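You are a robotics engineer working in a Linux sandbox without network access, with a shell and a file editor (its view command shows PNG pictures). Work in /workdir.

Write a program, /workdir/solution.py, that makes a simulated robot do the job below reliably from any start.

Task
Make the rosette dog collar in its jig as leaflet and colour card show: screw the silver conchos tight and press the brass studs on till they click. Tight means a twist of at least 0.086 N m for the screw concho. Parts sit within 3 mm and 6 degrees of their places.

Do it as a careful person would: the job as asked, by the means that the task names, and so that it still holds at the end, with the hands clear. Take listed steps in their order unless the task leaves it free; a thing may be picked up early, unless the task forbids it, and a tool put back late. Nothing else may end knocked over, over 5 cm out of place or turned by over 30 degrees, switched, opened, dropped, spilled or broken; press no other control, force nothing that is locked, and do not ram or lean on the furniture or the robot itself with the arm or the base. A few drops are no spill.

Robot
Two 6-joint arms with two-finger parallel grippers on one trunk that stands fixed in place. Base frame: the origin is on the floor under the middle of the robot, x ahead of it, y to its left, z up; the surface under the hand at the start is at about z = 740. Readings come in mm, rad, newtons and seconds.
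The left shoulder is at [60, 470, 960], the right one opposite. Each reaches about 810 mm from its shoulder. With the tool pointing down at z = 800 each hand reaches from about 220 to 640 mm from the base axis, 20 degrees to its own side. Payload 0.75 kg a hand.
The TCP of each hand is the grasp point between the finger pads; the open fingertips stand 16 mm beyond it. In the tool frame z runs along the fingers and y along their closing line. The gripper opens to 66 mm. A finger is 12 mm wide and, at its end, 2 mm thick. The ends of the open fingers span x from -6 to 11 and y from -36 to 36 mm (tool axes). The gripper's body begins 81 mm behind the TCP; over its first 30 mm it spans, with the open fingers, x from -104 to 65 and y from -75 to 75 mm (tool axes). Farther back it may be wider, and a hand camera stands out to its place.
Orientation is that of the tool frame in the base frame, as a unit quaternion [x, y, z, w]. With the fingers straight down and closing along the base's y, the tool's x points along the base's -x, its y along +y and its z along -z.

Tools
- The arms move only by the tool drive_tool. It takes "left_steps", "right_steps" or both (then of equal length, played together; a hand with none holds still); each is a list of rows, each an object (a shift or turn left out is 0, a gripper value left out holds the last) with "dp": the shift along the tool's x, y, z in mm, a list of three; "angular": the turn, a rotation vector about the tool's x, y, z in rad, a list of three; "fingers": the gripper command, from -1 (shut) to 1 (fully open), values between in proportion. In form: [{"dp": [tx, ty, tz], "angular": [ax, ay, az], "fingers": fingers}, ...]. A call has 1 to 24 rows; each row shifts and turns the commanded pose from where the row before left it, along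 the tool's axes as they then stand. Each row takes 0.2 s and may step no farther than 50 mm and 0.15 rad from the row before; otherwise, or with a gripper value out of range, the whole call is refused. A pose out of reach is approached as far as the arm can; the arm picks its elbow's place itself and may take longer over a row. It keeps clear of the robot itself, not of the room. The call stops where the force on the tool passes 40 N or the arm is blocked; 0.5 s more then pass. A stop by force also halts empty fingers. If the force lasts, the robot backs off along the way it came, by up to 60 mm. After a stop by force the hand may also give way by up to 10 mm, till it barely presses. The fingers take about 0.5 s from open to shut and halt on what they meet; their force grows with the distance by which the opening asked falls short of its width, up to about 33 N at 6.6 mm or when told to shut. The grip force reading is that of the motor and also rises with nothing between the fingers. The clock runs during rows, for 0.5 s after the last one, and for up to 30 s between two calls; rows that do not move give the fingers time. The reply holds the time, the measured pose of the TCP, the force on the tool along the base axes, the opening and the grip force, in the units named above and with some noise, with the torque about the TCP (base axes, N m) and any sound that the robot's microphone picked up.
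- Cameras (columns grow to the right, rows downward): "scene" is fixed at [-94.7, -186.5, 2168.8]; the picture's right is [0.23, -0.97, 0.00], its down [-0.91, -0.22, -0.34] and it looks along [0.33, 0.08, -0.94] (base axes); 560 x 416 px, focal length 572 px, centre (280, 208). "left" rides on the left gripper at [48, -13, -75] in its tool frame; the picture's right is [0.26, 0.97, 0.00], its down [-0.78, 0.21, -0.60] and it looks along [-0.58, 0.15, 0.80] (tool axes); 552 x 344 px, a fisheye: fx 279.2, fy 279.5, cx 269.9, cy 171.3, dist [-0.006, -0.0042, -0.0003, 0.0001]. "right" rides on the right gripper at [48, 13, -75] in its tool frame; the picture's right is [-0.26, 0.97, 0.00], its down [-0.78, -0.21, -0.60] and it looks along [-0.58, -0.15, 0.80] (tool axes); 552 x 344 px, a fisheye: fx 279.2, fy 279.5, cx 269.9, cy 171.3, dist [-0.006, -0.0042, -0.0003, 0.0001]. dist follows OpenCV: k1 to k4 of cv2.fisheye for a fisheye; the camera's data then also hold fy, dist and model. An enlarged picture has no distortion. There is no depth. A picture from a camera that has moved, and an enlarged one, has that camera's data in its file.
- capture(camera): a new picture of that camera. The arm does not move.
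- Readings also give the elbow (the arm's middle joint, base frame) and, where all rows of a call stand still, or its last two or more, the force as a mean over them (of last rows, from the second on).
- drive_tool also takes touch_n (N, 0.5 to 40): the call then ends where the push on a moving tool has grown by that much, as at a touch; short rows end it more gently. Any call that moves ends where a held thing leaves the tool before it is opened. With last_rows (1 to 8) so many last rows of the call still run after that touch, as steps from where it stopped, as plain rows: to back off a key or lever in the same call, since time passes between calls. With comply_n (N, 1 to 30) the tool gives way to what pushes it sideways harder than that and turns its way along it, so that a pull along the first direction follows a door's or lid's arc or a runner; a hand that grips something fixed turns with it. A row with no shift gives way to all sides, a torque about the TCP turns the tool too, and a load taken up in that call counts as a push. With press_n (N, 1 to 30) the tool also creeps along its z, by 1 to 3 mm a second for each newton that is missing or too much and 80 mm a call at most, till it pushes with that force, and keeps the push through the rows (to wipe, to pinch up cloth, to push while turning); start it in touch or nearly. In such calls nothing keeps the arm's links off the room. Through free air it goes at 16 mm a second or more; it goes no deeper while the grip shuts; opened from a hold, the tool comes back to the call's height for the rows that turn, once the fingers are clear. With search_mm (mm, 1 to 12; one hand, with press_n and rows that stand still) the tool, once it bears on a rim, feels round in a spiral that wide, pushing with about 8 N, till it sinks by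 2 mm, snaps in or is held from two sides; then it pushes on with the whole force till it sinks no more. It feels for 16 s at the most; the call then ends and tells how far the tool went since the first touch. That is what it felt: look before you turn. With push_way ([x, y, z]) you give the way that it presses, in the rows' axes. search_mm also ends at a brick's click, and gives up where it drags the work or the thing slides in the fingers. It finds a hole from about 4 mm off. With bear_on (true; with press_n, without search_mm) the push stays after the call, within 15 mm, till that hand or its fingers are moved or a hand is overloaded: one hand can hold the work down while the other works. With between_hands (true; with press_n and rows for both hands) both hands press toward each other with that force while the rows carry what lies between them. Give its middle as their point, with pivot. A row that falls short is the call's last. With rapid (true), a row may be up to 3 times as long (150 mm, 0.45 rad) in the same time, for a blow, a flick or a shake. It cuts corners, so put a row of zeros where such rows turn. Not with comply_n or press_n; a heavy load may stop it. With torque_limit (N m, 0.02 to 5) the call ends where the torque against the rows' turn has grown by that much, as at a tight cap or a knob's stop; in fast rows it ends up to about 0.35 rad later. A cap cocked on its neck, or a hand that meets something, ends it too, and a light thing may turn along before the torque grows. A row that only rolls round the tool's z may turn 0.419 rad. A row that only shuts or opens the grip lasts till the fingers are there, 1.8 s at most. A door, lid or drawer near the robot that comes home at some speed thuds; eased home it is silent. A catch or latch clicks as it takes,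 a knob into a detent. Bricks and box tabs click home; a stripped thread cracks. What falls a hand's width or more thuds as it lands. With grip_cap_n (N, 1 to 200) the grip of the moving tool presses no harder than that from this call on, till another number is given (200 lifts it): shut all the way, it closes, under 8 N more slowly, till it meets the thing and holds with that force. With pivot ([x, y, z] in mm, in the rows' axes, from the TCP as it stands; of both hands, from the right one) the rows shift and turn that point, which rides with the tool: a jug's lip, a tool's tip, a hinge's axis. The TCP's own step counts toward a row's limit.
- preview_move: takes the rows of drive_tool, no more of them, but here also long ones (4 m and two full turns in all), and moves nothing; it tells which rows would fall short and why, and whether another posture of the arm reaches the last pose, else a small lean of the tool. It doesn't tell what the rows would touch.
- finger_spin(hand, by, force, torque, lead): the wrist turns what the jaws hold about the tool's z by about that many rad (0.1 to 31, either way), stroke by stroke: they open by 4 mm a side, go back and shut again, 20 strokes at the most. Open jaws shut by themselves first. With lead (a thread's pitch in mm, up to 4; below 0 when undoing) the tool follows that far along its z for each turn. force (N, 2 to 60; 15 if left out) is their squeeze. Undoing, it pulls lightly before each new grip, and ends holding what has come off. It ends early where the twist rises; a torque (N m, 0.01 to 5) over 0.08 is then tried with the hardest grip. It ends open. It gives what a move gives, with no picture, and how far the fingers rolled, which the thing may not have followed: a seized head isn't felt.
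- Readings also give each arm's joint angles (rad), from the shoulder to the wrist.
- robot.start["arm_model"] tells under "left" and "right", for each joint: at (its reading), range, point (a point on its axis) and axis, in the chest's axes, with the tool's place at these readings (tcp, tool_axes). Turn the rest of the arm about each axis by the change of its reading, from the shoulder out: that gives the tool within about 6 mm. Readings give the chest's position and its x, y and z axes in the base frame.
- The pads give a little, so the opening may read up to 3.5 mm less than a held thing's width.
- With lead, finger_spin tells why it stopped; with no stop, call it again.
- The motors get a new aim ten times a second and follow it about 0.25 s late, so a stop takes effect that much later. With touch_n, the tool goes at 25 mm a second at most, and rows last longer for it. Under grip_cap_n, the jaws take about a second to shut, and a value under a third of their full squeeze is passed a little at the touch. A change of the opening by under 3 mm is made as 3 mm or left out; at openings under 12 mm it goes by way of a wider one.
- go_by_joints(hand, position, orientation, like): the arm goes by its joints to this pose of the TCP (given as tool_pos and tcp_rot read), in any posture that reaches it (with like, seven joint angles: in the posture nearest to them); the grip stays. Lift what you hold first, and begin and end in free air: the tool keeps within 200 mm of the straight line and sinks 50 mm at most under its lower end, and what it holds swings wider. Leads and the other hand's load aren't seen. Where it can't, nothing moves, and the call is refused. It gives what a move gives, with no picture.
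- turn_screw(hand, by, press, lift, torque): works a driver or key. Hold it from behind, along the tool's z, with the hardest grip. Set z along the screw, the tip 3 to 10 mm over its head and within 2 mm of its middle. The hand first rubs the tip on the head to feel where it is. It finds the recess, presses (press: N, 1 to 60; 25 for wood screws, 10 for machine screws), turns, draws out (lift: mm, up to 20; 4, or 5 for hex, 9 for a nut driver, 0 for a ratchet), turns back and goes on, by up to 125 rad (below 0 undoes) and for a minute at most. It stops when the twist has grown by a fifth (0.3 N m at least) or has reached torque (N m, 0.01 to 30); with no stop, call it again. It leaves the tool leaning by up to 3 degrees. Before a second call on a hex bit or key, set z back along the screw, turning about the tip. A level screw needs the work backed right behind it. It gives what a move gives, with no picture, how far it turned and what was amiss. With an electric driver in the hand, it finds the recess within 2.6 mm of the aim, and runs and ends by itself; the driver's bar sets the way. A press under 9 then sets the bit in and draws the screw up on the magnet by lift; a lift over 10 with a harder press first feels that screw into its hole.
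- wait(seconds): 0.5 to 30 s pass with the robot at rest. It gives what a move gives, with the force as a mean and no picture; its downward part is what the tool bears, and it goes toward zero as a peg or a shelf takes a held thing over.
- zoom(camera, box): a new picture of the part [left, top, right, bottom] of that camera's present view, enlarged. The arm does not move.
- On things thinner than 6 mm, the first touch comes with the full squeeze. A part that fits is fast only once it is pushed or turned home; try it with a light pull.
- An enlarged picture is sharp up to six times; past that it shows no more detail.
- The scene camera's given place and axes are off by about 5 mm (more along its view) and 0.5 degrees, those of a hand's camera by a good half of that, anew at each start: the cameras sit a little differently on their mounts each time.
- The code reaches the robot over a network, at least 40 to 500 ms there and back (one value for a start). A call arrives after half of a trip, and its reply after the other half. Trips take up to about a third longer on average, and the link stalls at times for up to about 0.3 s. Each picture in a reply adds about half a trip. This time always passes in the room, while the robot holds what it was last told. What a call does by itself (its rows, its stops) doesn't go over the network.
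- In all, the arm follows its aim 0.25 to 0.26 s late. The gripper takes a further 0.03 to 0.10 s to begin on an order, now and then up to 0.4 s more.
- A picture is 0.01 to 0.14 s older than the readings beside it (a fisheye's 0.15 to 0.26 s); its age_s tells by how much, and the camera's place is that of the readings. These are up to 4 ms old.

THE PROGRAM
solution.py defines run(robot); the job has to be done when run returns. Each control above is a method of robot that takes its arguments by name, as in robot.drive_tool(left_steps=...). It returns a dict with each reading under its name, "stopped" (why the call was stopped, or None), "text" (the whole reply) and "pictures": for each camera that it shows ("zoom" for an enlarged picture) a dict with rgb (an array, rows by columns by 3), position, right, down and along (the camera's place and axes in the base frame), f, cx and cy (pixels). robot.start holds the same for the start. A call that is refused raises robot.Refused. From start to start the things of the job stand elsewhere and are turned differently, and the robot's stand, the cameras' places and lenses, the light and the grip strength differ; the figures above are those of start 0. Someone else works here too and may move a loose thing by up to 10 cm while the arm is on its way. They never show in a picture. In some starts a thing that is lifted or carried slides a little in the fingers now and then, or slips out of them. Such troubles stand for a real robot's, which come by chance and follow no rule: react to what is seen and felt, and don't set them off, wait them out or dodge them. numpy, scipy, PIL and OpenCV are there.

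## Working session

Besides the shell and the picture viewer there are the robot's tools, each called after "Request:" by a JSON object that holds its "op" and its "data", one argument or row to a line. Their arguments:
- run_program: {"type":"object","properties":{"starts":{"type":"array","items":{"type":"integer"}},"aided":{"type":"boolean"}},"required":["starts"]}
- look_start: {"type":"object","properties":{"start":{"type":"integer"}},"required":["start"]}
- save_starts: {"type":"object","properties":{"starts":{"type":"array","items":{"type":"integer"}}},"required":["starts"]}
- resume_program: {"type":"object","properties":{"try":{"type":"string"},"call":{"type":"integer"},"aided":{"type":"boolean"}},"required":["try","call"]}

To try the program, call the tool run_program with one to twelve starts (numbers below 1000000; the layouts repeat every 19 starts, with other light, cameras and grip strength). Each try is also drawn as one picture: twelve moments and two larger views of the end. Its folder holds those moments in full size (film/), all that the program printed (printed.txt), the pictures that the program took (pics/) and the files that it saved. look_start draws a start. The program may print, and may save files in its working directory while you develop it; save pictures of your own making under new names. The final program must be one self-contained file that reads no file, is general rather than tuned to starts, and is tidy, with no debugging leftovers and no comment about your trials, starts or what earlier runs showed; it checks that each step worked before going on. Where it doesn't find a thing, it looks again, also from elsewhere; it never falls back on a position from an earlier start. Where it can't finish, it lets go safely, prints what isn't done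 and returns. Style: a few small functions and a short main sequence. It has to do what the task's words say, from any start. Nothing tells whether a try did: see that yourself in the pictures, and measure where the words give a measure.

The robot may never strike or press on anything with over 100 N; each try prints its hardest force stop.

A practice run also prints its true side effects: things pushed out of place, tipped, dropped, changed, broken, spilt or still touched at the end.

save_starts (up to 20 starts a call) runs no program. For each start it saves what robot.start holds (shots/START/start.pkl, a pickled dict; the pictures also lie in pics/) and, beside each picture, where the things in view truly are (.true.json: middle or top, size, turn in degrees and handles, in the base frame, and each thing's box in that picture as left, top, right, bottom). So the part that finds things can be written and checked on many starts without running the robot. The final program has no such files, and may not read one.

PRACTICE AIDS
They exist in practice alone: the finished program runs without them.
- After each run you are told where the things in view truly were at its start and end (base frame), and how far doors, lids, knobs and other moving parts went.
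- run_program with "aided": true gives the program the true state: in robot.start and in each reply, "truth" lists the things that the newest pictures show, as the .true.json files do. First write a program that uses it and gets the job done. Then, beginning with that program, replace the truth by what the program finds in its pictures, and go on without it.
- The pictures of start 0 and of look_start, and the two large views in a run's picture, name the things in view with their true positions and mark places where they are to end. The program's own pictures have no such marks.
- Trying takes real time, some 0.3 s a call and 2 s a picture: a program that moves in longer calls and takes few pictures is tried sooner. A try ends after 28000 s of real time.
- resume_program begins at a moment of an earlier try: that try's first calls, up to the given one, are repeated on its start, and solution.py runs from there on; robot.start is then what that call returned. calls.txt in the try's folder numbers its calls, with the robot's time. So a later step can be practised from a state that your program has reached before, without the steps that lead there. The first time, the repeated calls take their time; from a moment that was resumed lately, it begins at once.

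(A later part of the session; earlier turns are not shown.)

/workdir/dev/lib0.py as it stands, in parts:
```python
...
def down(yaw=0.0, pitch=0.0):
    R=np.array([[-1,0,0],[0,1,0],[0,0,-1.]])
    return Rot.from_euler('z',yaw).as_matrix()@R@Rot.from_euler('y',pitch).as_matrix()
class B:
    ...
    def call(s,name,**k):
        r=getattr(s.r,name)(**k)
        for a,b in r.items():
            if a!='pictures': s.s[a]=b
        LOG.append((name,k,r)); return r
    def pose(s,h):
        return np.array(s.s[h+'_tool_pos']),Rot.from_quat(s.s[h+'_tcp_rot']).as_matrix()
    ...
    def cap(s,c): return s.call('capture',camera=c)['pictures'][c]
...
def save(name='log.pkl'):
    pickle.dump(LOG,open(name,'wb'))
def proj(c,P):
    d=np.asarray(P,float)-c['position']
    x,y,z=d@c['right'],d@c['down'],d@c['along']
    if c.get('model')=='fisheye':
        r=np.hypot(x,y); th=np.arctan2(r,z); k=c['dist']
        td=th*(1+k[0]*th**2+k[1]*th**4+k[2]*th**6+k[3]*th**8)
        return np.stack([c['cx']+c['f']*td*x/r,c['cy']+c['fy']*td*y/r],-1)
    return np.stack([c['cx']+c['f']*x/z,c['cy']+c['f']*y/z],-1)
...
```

View /tmp/m.png

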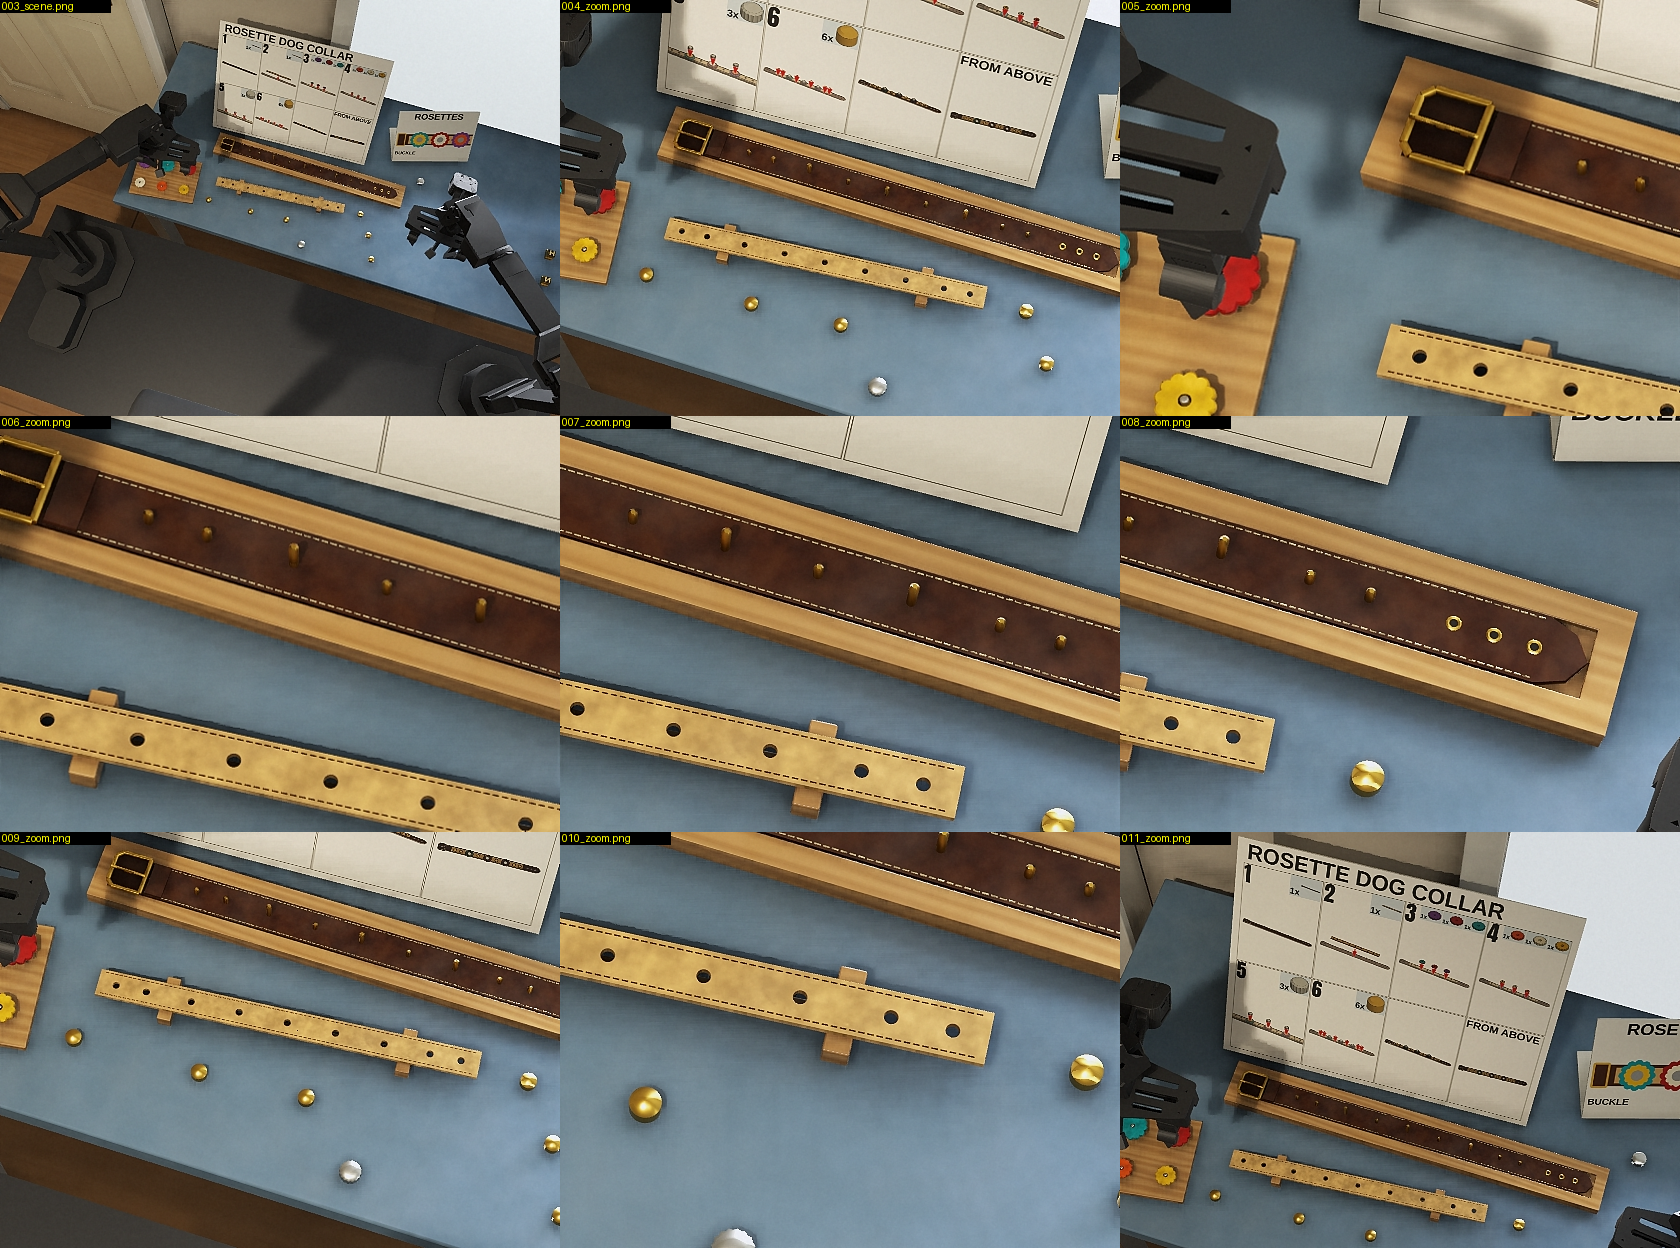

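View /tmp/m2.png

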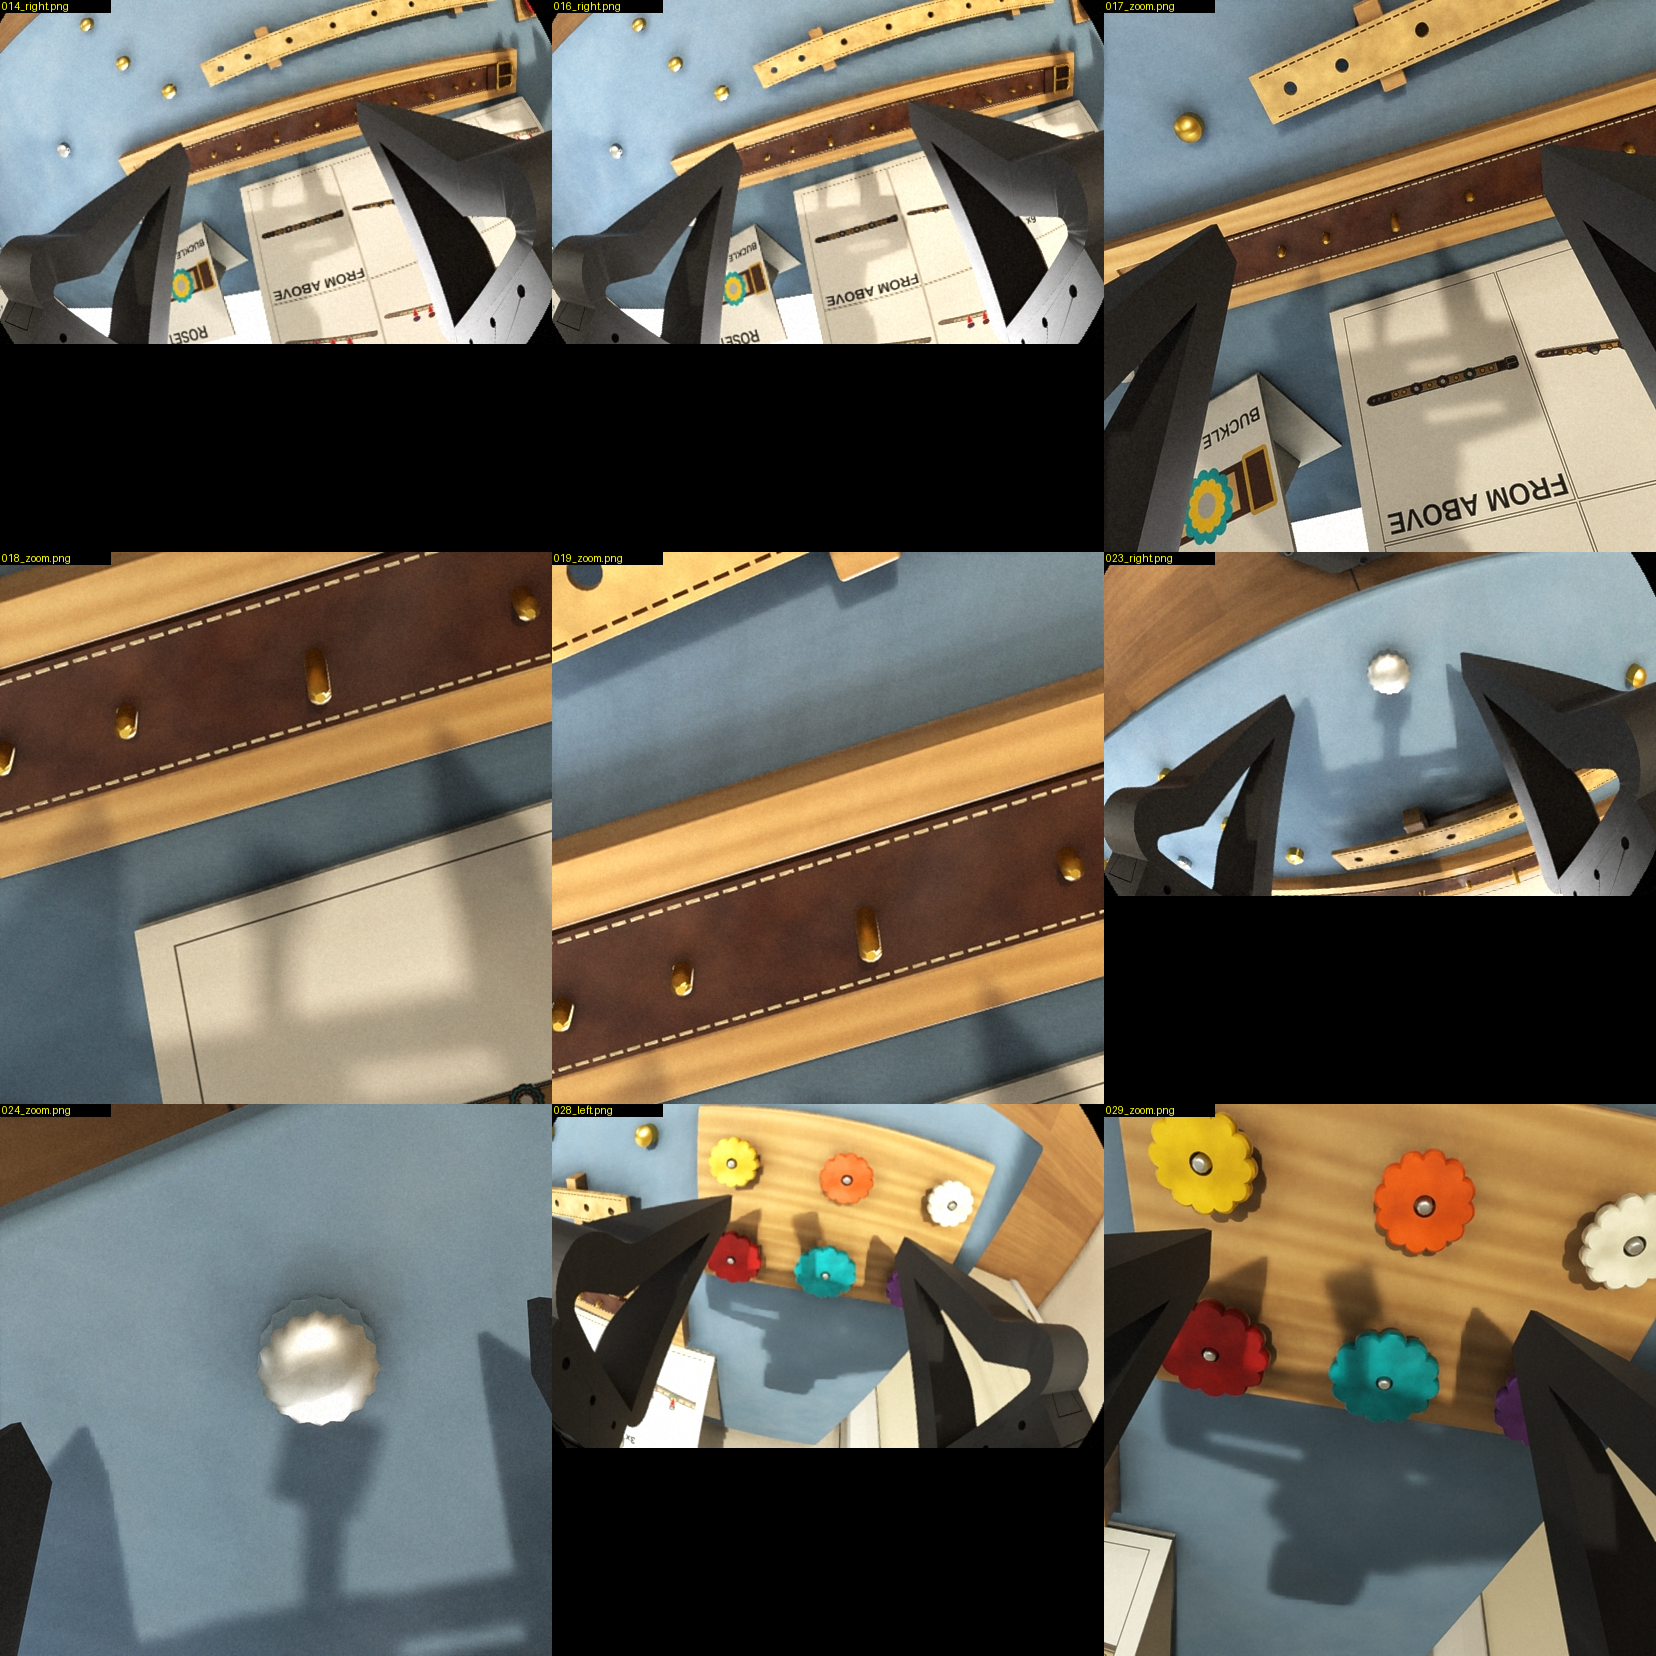

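```bash
cd /workdir; python3 -c "
import pickle,numpy as np
L=pickle.load(open('runs/006_start13/log.pkl','rb'))
seen=set()
for n,k,r in L:
    print(n,len(r['truth']),end='; ')
    for t in r['truth']:
        key=(t['name'],tuple(t['centre']))
        if key not in seen: seen.add(key); print(t)
for n,k,r in L[-1:]:
    print(k,{a:b for a,b in r['pictures']['zoom'].items() if a!='rgb'}, r['text'])
for n,k,r in L[-2:-1]:
    print(k,{a:b for a,b in r['pictures']['left'].items() if a!='rgb'})
"
```

```text
drive_tool 16; {'name': 'face strap', 'centre': [394.0, 108.0, 756.0], 'size': [336.0, 24.0, 4.0], 'yaw': -85.0, 'tilt': 0, 'foot_top_z': [754.0, 758.0]}
{'name': 'large leather rosette', 'centre': [382.0, 413.0, 760.0], 'size': [38.0, 38.0, 4.0], 'yaw': -82.0, 'tilt': 0, 'foot_top_z': [758.0, 762.0]}
{'name': 'large leather rosette', 'centre': [390.0, 355.0, 760.0], 'size': [38.0, 38.0, 4.0], 'yaw': -82.0, 'tilt': 0, 'foot_top_z': [758.0, 762.0]}
{'name': 'large leather rosette', 'centre': [374.0, 470.0, 760.0], 'size': [38.0, 38.0, 4.0], 'yaw': -82.0, 'tilt': 0, 'foot_top_z': [758.0, 762.0]}
{'name': 'small leather rosette', 'centre': [330.0, 347.0, 760.0], 'size': [27.0, 27.0, 4.0], 'yaw': -82.0, 'tilt': 0, 'foot_top_z': [758.0, 762.0]}
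{'name': 'small leather rosette', 'centre': [314.0, 462.0, 760.0], 'size': [27.0, 27.0, 4.0], 'yaw': -82.0, 'tilt': 0, 'foot_top_z': [758.0, 762.0]}
{'name': 'small leather rosette', 'centre': [322.0, 405.0, 760.0], 'size': [27.0, 27.0, 4.0], 'yaw': -82.0, 'tilt': 0, 'foot_top_z': [758.0, 762.0]}
{'name': 'screw concho', 'centre': [287.0, 18.0, 745.0], 'size': [19.0, 19.0, 11.0], 'yaw': 73.0, 'tilt': 0, 'foot_top_z': [740.0, 751.0]}
{'name': 'screw concho', 'centre': [546.0, -229.0, 745.0], 'size': [19.0, 19.0, 11.0], 'yaw': -146.0, 'tilt': 0, 'foot_top_z': [740.0, 751.0]}
{'name': 'screw concho', 'centre': [419.0, -274.0, 745.0], 'size': [19.0, 19.0, 11.0], 'yaw': 112.0, 'tilt': 0, 'foot_top_z': [740.0, 751.0]}
{'name': 'brass stud', 'centre': [338.0, 73.0, 746.0], 'size': [14.0, 14.0, 12.0], 'yaw': 42.0, 'tilt': 0, 'foot_top_z': [740.0, 752.0]}
{'name': 'brass stud', 'centre': [411.0, -103.0, 746.0], 'size': [14.0, 14.0, 12.0], 'yaw': -168.0, 'tilt': 0, 'foot_top_z': [740.0, 752.0]}
{'name': 'brass stud', 'centre': [363.0, -137.0, 746.0], 'size': [14.0, 14.0, 12.0], 'yaw': -141.0, 'tilt': 0, 'foot_top_z': [740.0, 752.0]}
{'name': 'brass stud', 'centre': [332.0, 168.0, 746.0], 'size': [14.0, 14.0, 12.0], 'yaw': -54.0, 'tilt': 0, 'foot_top_z': [740.0, 752.0]}
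{'name': 'brass stud', 'centre': [329.0, 281.0, 746.0], 'size': [14.0, 14.0, 12.0], 'yaw': -69.0, 'tilt': 0, 'foot_top_z': [740.0, 752.0]}
{'name': 'brass stud', 'centre': [305.0, -160.0, 746.0], 'size': [14.0, 14.0, 12.0], 'yaw': 122.0, 'tilt': 0, 'foot_top_z': [740.0, 752.0]}
drive_tool 16; capture 16; zoom 16; zoom 16; zoom 16; zoom 16; zoom 16; zoom 16; zoom 16; zoom 16; drive_tool 16; capture 16; drive_tool 16; capture 16; zoom 16; zoom 16; zoom 16; drive_tool 16; drive_tool 16; capture 16; zoom 16; drive_tool 16; drive_tool 16; capture 16; {'name': 'rosette board', 'centre': [352.0, 409.0, 752.0], 'size': [170.0, 116.0, 24.0], 'yaw': -82.0, 'tilt': 0, 'foot_top_z': [740.0, 764.0]}
zoom 16; {'camera': 'left', 'box': [132, 85, 408, 257]} {'position': array([284.8, 385. , 890.1]), 'right': array([-0.2477,  0.9687, -0.0199]), 'down': array([0.7641, 0.208 , 0.6107]), 'along': array([ 0.5956,  0.1361, -0.7916]), 'f': 492.3, 'cx': 275.6, 'cy': 276.5, 'age_s': 0.223} 1.76 times; it has an f, cx and cy of its own
{'camera': 'left'} {'position': array([284.9, 385. , 890.2]), 'right': array([-0.2476,  0.9687, -0.0199]), 'down': array([0.764 , 0.2079, 0.6108]), 'along': array([ 0.5958,  0.1361, -0.7915]), 'f': 279.2, 'cx': 269.9, 'cy': 171.3, 'fy': 279.5, 'dist': array([-0.006 , -0.0042, -0.0003,  0.0001]), 'model': 'fisheye', 'age_s': 0.226}
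```

View /workdir/runs/006_start13/film.png

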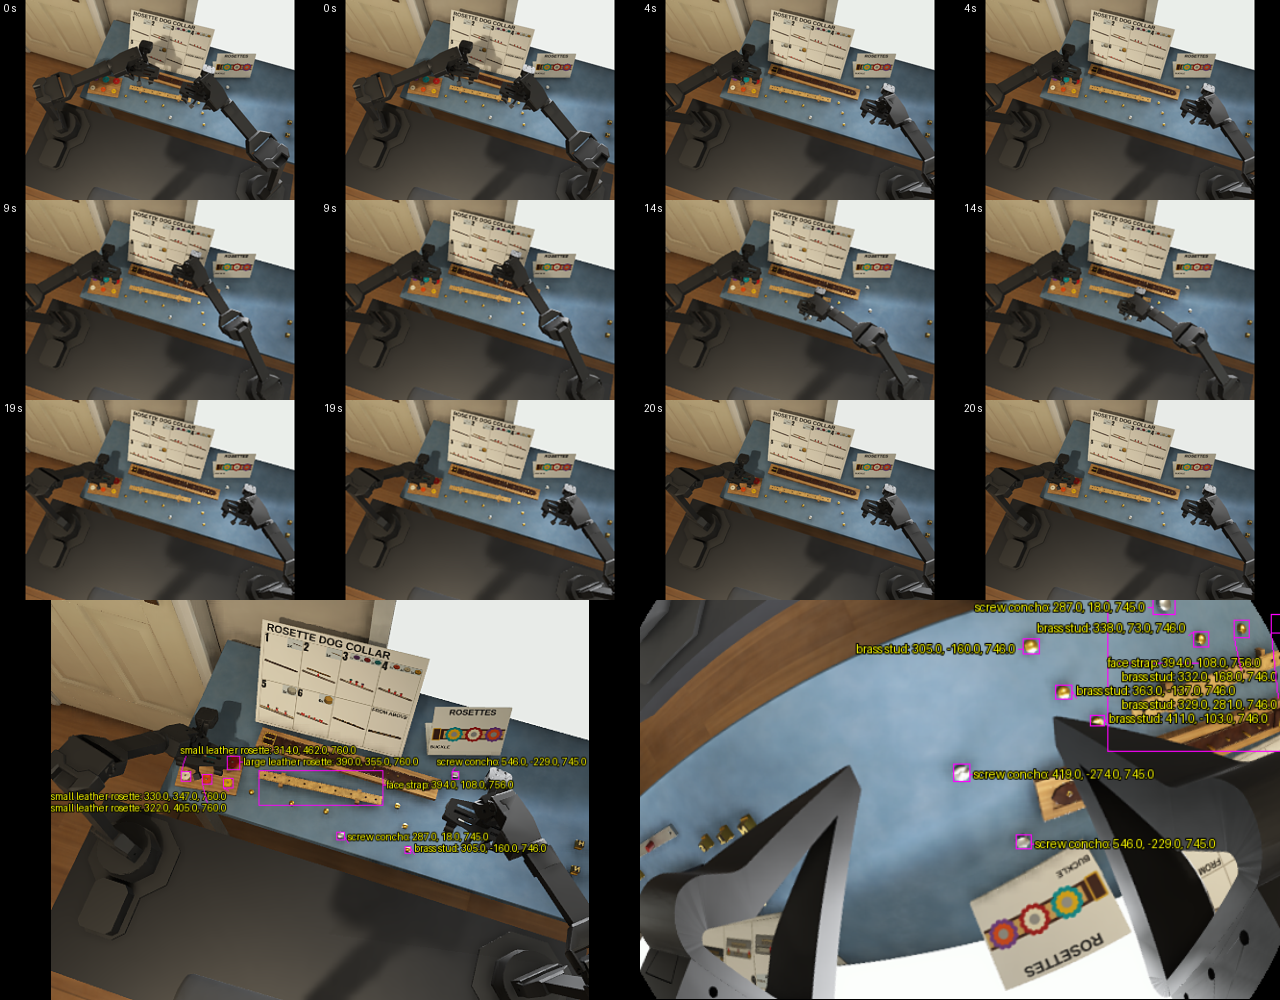

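```bash
cd /workdir; cat > /tmp/rect.py <<'E'
import sys; sys.path.insert(0,'/workdir/dev')
from lib0 import *
def top(c,z,x0=200,x1=720,y0=-520,y1=520,s=0.8):
    X,Y=np.meshgrid(np.arange(x1,x0,-1/s),np.arange(y1,y0,-1/s),indexing='ij')
    uv=proj(c,np.stack([X,Y,np.full_like(X,z)],-1)).astype(np.float32)
    return cv2.remap(c['rgb'],uv[...,0],uv[...,1],cv2.INTER_LINEAR)
ims=[]
for s in range(19):
    d=pickle.load(open(f'/workdir/shots/{s}/start.pkl','rb'))
    k=0.4
    im=top(d['pictures']['scene'],755,s=k).copy()
    P=lambda x,y:(int((520-y)*k),int((720-x)*k))
    for sy in (470,-470):
        cv2.circle(im,P(60,sy),int(596*k),(0,255,0),1)
        cv2.circle(im,P(60,sy),int(696*k),(255,255,0),1)
    cv2.putText(im,str(s),(5,20),0,0.7,(255,0,0),2)
    ims.append(im)
ims.append(ims[0]*0)
cv2.imwrite('/tmp/m.png',np.vstack([np.hstack(ims[i:i+4]) for i in range(0,20,4)])[...,::-1])
E
python3 /tmp/rect.py
```

```text
(no output)
```

View /tmp/m.png

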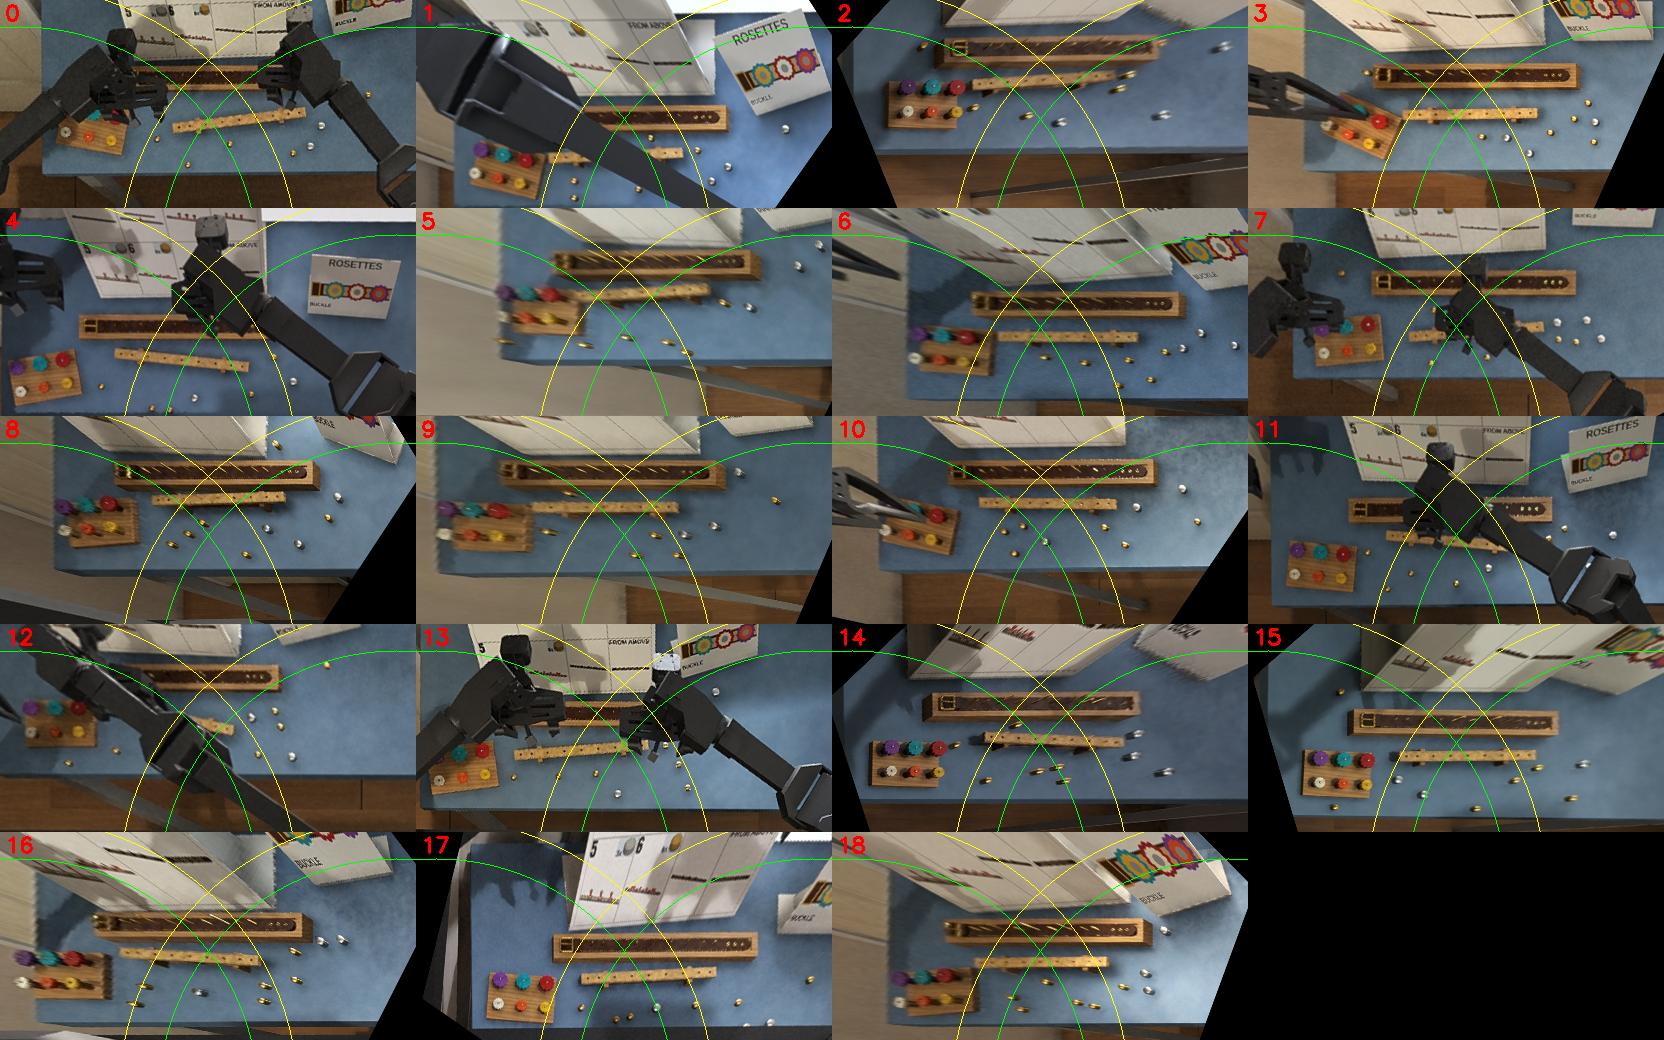

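```bash
cd /workdir; cat >> dev/lib0.py <<'E'
def top(c,z,x0,x1,y0,y1,s):
    X,Y=np.meshgrid(np.arange(x1,x0,-1/s),np.arange(y1,y0,-1/s),indexing='ij')
    uv=proj(c,np.stack([X,Y,np.full_like(X,z)],-1)).astype(np.float32)
    return cv2.remap(c['rgb'],uv[...,0],uv[...,1],cv2.INTER_LINEAR)
E
cat > /tmp/a.py <<'E'
import sys; sys.path.insert(0,'/workdir/dev')
from lib0 import *
L=pickle.load(open('/workdir/runs/006_start13/log.pkl','rb'))
Z=[r['pictures']['zoom'] for n,k,r in L if n=='zoom'][:8]
s=3
out=[]
for z in (758,750):
  acc=None
  for i in (5,0,1,2,3,4,6):
    im=top(Z[i],z,360,550,-230,330,s)
    if acc is None: acc=im
    else:
        m=cv2.erode((im.sum(2)>0).astype(np.uint8),np.ones((5,5)))>0
        acc[m]=im[m]
  out.append(acc)
cv2.imwrite('/tmp/m.png',np.vstack(out)[...,::-1])
# holes
for i in (5,2,3,6):
    im=top(Z[i],758,360,430,-80,300,10).astype(float)
    m=((im[...,0]-im[...,2])<35).astype(np.uint8)
    n,lab,st,cen=cv2.connectedComponentsWithStats(m)
    P=np.array([(430-cen[j][1]/10,300-cen[j][0]/10,2*np.sqrt(st[j,4]/np.pi)/10) for j in range(1,n) if 1500<st[j,4]<6000])
    P=P[np.argsort(P[:,1])]
    print(P.round(2).tolist(), np.linalg.norm(np.diff(P[:,:2],axis=0),axis=1).round(2))
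    n,lab,st,cen=cv2.connectedComponentsWithStats(1-m)
    if i==5:
        j=1+np.argmax(st[1:,4]); print(cv2.minAreaRect(np.argwhere(cv2.morphologyEx((lab==j).astype(np.uint8),cv2.MORPH_OPEN,np.ones((150,150)))).astype(np.float32)))
E
python3 /tmp/a.py
```

```text
[[415.55, -44.53, 4.86], [413.48, -17.7, 4.62], [410.39, 22.05, 4.6], [407.45, 64.43, 4.61], [403.95, 106.44, 4.62], [400.77, 148.84, 4.47], [397.48, 190.81, 4.53], [394.4, 230.61, 4.66]] [26.91 39.87 42.48 42.15 42.52 42.09 39.92]
((262.5212707519531, 1936.50146484375), (281.69012451171875, 2994.7431640625), 4.2597198486328125)
[[410.68, 21.88, 5.01], [407.39, 64.0, 4.92], [404.11, 106.18, 4.97], [400.92, 148.44, 5.0], [397.58, 190.62, 4.83], [394.56, 230.31, 5.02]] [42.25 42.3  42.38 42.31 39.81]
[[415.46, -44.69, 5.38], [413.35, -17.93, 5.31], [410.35, 21.72, 5.03], [407.19, 63.97, 5.13], [403.89, 106.18, 5.14]] [26.85 39.76 42.37 42.34]
[[415.47, -44.77, 5.37], [413.39, -17.93, 5.31], [410.39, 21.75, 5.03], [407.12, 63.96, 5.17], [403.86, 106.15, 5.09]] [26.92 39.8  42.33 42.31]
```

View /tmp/m.png

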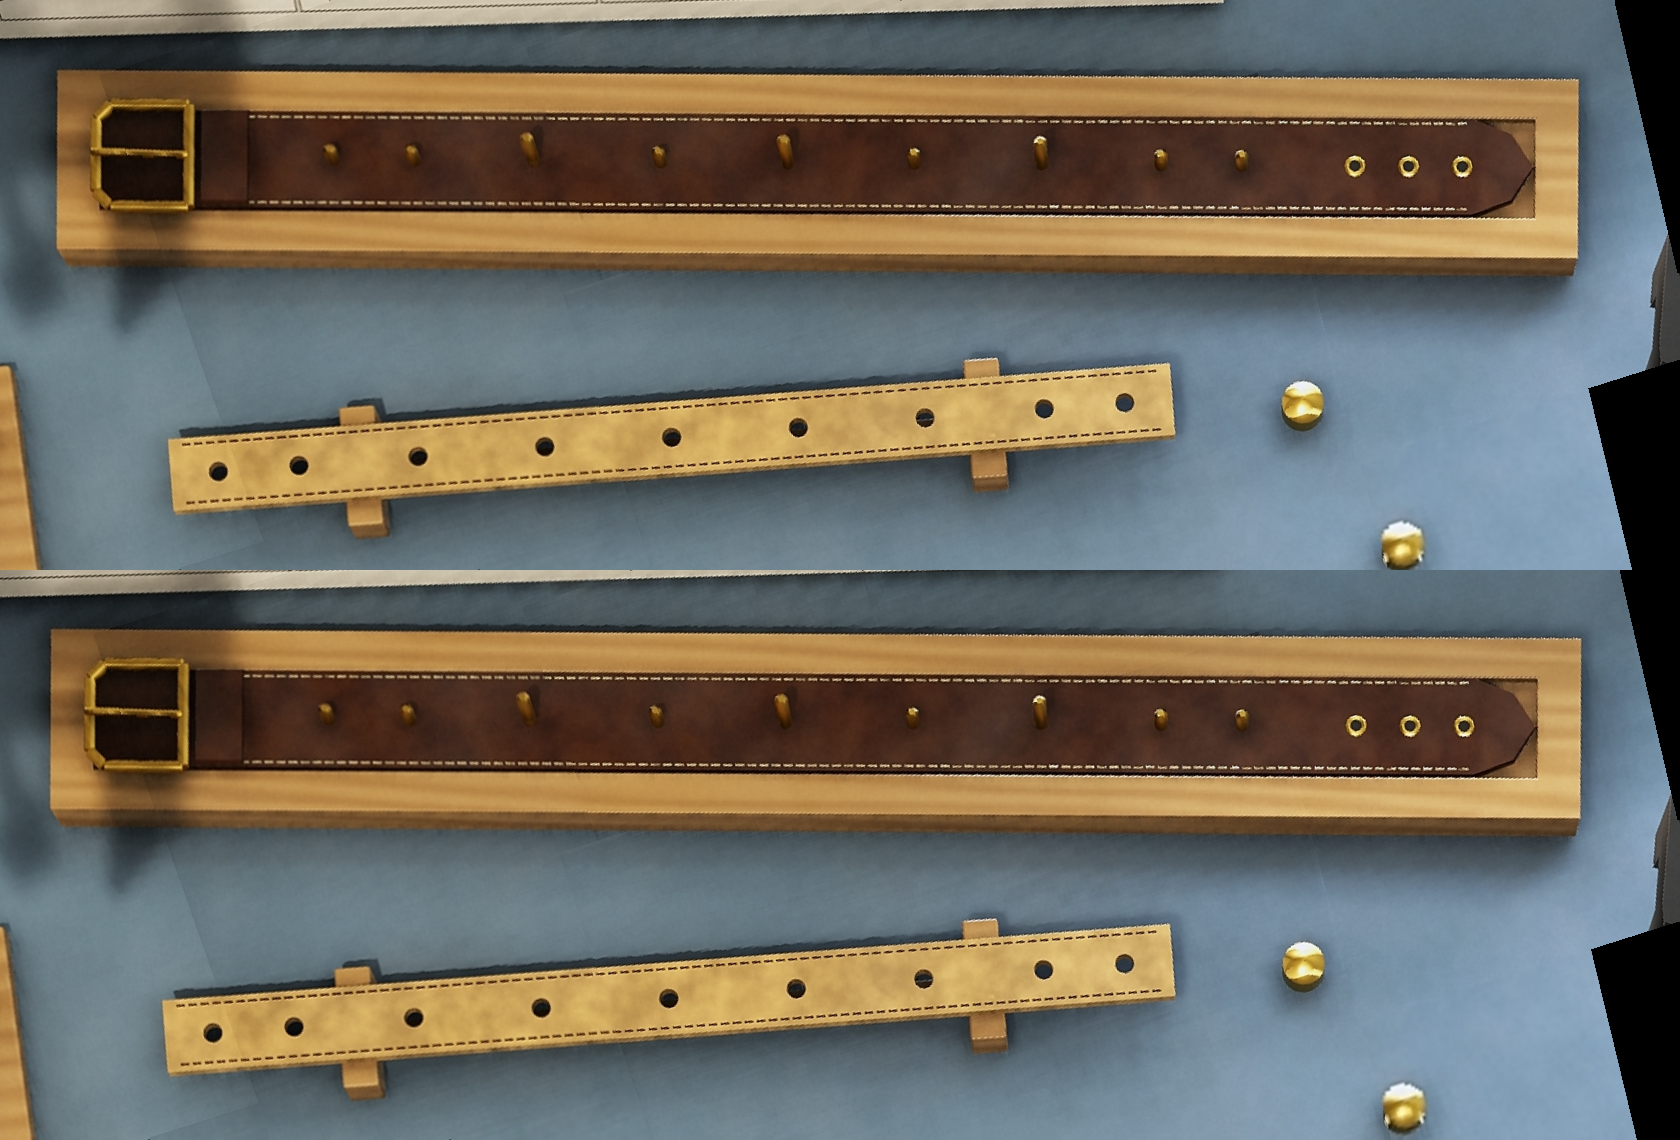

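```bash
cd /workdir; cat >> dev/lib0.py <<'E'
SH={'left':np.array([60,470,960.]),'right':np.array([60,-470,960.])}
def lean(az,a):
    return down(az,-a)
def radial(h,p):
    d=np.asarray(p)[:2]-SH[h][:2]; return np.arctan2(d[1],d[0])
def wrist(h,p,R): return np.linalg.norm(np.asarray(p)-200*R[:,2]-SH[h])
class C(B):
    def __init__(s,robot):
        super().__init__(robot)
        s.cmd={h:s.pose(h) for h in SH}
    def go(s,h,p1,R1=None,step=40,n=None,fingers=None,hold=0,**k):
        p,R=s.cmd[h]; p1=np.asarray(p1,float); R1=R if R1 is None else R1
        w=Rot.from_matrix(R.T@R1).as_rotvec(); dp=p1-p
        n=n or int(max(1,np.ceil(np.linalg.norm(dp)/step),np.ceil(np.linalg.norm(w)/0.14)))
        rows=[]
        for i in range(n):
            Ri=R@Rot.from_rotvec(w*i/n).as_matrix()
            row={'dp':(Ri.T@dp/n).tolist(),'angular':(w/n).tolist()}
            if fingers is not None: row['fingers']=fingers
            rows.append(row)
        rows+=[{}]*hold
        for i in range(0,len(rows),24):
            r=s.call('drive_tool',**{h+'_steps':rows[i:i+24]},**k)
            if r['stopped'] or 'out of reach' in r['text']: print('STOP',r['stopped'],[l for l in r['text'].split('\n') if 'reach' in l]); break
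        s.cmd[h]=(p1,R1); r['cmd']=(h,p1,R1)
        return r
    def err(s,h,tag=''):
        p,R=s.pose(h); c,Rc=s.cmd[h]
        print(tag,'t',s.s['t'],'cmd',c.round(1),'err',(p-c).round(1),np.degrees(Rot.from_matrix(R@Rc.T).as_rotvec()).round(2),'F',s.s[h+'_force'],'T',s.s[h+'_wrist_torque'],'q',np.delete(s.s[h+'_joint angles'],2))
E
python3 -c "
import sys; sys.path.insert(0,'dev')
from lib0 import *
print(lean(-0.7,0.6).round(2))"
cat > dev/e2.py <<'E'
import time
def run(robot):
    b=C(robot); h='left'
    b.go('right',[300,-300,1000],down())
    rad=np.radians
    poses=[]
    for p,a,dz in [([480,150,900],10,0),([500,100,860],20,0),([540,100,830],25,0),([580,100,810],30,0),([580,0,810],38,0),([580,80,810],33,25),([580,80,810],33,-25),([560,170,815],5,0),([560,170,815],15,30),([560,170,815],15,-30),([560,170,815],35,0),([450,60,810],5,0),([450,60,810],25,0),([400,100,900],0,40),([400,200,950],0,-20),([440,250,830],0,30),([420,-20,830],20,0),([500,100,860],20,0)]:
        R=lean(radial(h,p)+rad(dz),rad(a))
        print('wrist',wrist(h,p,R))
        t=time.time()
        b.go(h,p,R,hold=2); b.err(h)
        t1=time.time()
        b.cap(h); print(round(t1-t,2),round(time.time()-t1,2))
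    p=np.array([580,60,805.]); R=lean(radial(h,p),rad(36))
    b.go(h,p,R,hold=2); b.err(h); b.cap(h)
    az=radial(h,p); er=np.array([np.cos(az),np.sin(az),0]); et=np.array([-er[1],er[0],0]); ez=np.array([0,0,1.])
    for name,e in (('r',er),('t',et),('z',ez)):
        for d in [1]*8+[-1]*16+[1]*8:
            p=p+d*e
            b.go(h,p); b.err(h,name)
            if abs(round((p-[580,60,805])@e))%4==0: b.cap(h)
    save()
E
cat dev/lib0.py dev/e2.py > solution.py
```

```text
[[-0.63  0.64  0.43]
 [ 0.53  0.76 -0.36]
 [-0.56  0.   -0.83]]
```

Request:
{"op": "run_program", "data": {
  "starts": [8],
  "aided": true
}}

```text
start 8: the program ran to its end; ended at 115 s after 159 calls; force stops 0; side effects: none; picture: runs/007_start8/film.png
truly, at the start (base frame, mm): face strap middle [518.0, -7.0, 756.0], turned -89.0 degrees; large leather rosette middle [498.0, 324.0, 760.0], turned -86.0 degrees; large leather rosette middle [503.0, 266.0, 760.0], turned -86.0 degrees; large leather rosette middle [494.0, 382.0, 760.0], turned -86.0 degrees; small leather rosette middle [443.0, 262.0, 760.0], turned -86.0 degrees; small leather rosette middle [434.0, 377.0, 760.0], turned -86.0 degrees; small leather rosette middle [438.0, 319.0, 760.0], turned -86.0 degrees; screw concho middle [532.0, -299.0, 745.0], turned -35.0 degrees; screw concho middle [452.0, -113.0, 745.0], turned 28.0 degrees; screw concho middle [412.0, -196.0, 745.0], turned 39.0 degrees; brass stud middle [385.0, -58.0, 746.0], turned 134.0 degrees; brass stud middle [440.0, 92.0, 746.0], turned 132.0 degrees; brass stud middle [670.0, -139.0, 746.0], turned 78.0 degrees; brass stud middle [479.0, -274.0, 746.0], turned 138.0 degrees; brass stud middle [412.0, 137.0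, 746.0], turned -52.0 degrees; brass stud middle [468.0, 55.0, 746.0], turned -8.0 degrees
truly, at the end (base frame, mm): face strap middle [518.0, -7.0, 756.0], turned -89.0 degrees; large leather rosette middle [498.0, 324.0, 760.0], turned -86.0 degrees; large leather rosette middle [503.0, 266.0, 760.0], turned -86.0 degrees; large leather rosette middle [494.0, 382.0, 760.0], turned -86.0 degrees; small leather rosette middle [443.0, 262.0, 760.0], turned -86.0 degrees; small leather rosette middle [434.0, 377.0, 760.0], turned -86.0 degrees; small leather rosette middle [438.0, 319.0, 760.0], turned -86.0 degrees; screw concho middle [532.0, -299.0, 745.0], turned -35.0 degrees; screw concho middle [452.0, -113.0, 745.0], turned 28.0 degrees; screw concho middle [412.0, -196.0, 745.0], turned 39.0 degrees; brass stud middle [385.0, -58.0, 746.0], turned 134.0 degrees; brass stud middle [440.0, 92.0, 746.0], turned 132.0 degrees; brass stud middle [670.0, -139.0, 746.0], turned 78.0 degrees; brass stud middle [479.0, -274.0, 746.0], turned 138.0 degrees; brass stud middle [412.0, 137.0, 746.0], turned -52.0 degrees; brass stud middle [468.0, 55.0, 746.0], turned -8.0 degrees
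 0.66 0.13] F [3.6, -3.1, 1.0] T [0.18, 0.19, -0.03] q [0.668 0.927 1.087 0.    0.513 0.002]
z t 103.0 cmd [580.  60. 804.] err [-0.5  0.2 -3.5] [0.35 0.66 0.13] F [-1.1, 0.1, 1.0] T [0.2, 0.15, 0.01] q [0.668 0.927 1.087 0.    0.513 0.002]
z t 103.7 cmd [580.  60. 803.] err [-0.4  0.2 -2.4] [0.35 0.66 0.13] F [-1.5, 0.5, 1.6] T [0.19, 0.22, -0.02] q [0.668 0.927 1.087 0.    0.511 0.002]
z t 104.5 cmd [580.  60. 802.] err [ 0.1 -0.1 -1. ] [0.27 0.42 0.11] F [4.4, -4.2, 1.3] T [0.21, 0.19, -0.02] q [0.668 0.927 1.089 0.    0.508 0.002]
z t 105.2 cmd [580.  60. 801.] err [ 0.1 -0.1 -0.2] [0.27 0.42 0.11] F [-1.7, 0.8, 1.2] T [0.16, 0.14, -0.01] q [0.668 0.927 1.089 0.    0.508 0.002]
z t 106.1 cmd [580.  60. 800.] err [ 0.5 -0.1  1. ] [0.13 0.35 0.09] F [-1.4, 1.0, 2.2] T [0.19, 0.21, -0.02] q [0.668 0.927 1.089 0.    0.506 0.002]
z t 106.8 cmd [580.  60. 799.] err [ 0.7 -0.2  2.1] [0.13 0.35 0.09] F [-3.5, 2.7, 2.5] T [0.21, 0.14, -0.03] q [0.668 0.927 1.089 0.    0.504 0.002]
z t 107.6 cmd [580.  60. 798.] err [ 1.  -0.4  3.3] [0.08 0.21 0.07] F [-0.5, -1.0, 3.4] T [0.22, 0.23, 0.05] q [0.668 0.927 1.089 0.    0.503 0.002]
z t 108.3 cmd [580.  60. 797.] err [ 1.1 -0.9  4.3] [0.04 0.11 0.08] F [-2.6, 2.6, 3.9] T [0.16, 0.2, 0.0] q [0.668 0.927 1.089 0.    0.499 0.002]
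z t 109.2 cmd [580.  60. 798.] err [ 1.1 -0.8  3.1] [0.04 0.11 0.08] F [-5.5, 3.7, 3.4] T [0.02, 0.06, -0.01] q [0.668 0.929 1.089 0.    0.499 0.002]
z t 109.9 cmd [580.  60. 799.] err [ 1.1 -0.8  2. ] [0.04 0.11 0.08] F [-4.3, 3.7, 2.4] T [-0.02, -0.05, -0.01] q [0.667 0.929 1.089 0.    0.499 0.002]
z t 110.7 cmd [580.  60. 800.] err [ 1.1 -0.8  0.9] [0.04 0.11 0.08] F [-4.4, 3.3, 2.5] T [-0.09, -0.16, 0.01] q [0.667 0.929 1.089 0.    0.499 0.002]
z t 111.4 cmd [580.  60. 801.] err [ 0.9 -0.6 -0.3] [0.08 0.21 0.07] F [-3.3, 2.4, 0.6] T [-0.14, -0.23, -0.02] q [0.667 0.929 1.089 0.    0.501 0.002]
z t 112.2 cmd [580.  60. 802.] err [ 0.7 -0.4 -1.5] [0.13 0.35 0.09] F [0.3, -0.2, 0.8] T [-0.11, -0.18, -0.03] q [0.667 0.929 1.089 0.    0.501 0.002]
z t 113.0 cmd [580.  60. 803.] err [ 0.5 -0.2 -2.8] [0.13 0.35 0.09] F [0.3, -0.7, 0.2] T [-0.14, -0.21, -0.01] q [0.667 0.929 1.089 0.    0.503 0.002]
z t 113.8 cmd [580.  60. 804.] err [ 0.   0.4 -4.7] [0.35 0.66 0.13] F [-4.4, 2.7, 0.4] T [-0.13, -0.2, -0.02] q [0.667 0.929 1.089 0.    0.508 0.002]
z t 114.5 cmd [580.  60. 805.] err [ 0.   0.5 -5.7] [0.35 0.66 0.13] F [-0.6, 0.2, -0.9] T [-0.09, -0.15, 0.03] q [0.667 0.929 1.089 0.    0.508 0.002]
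```

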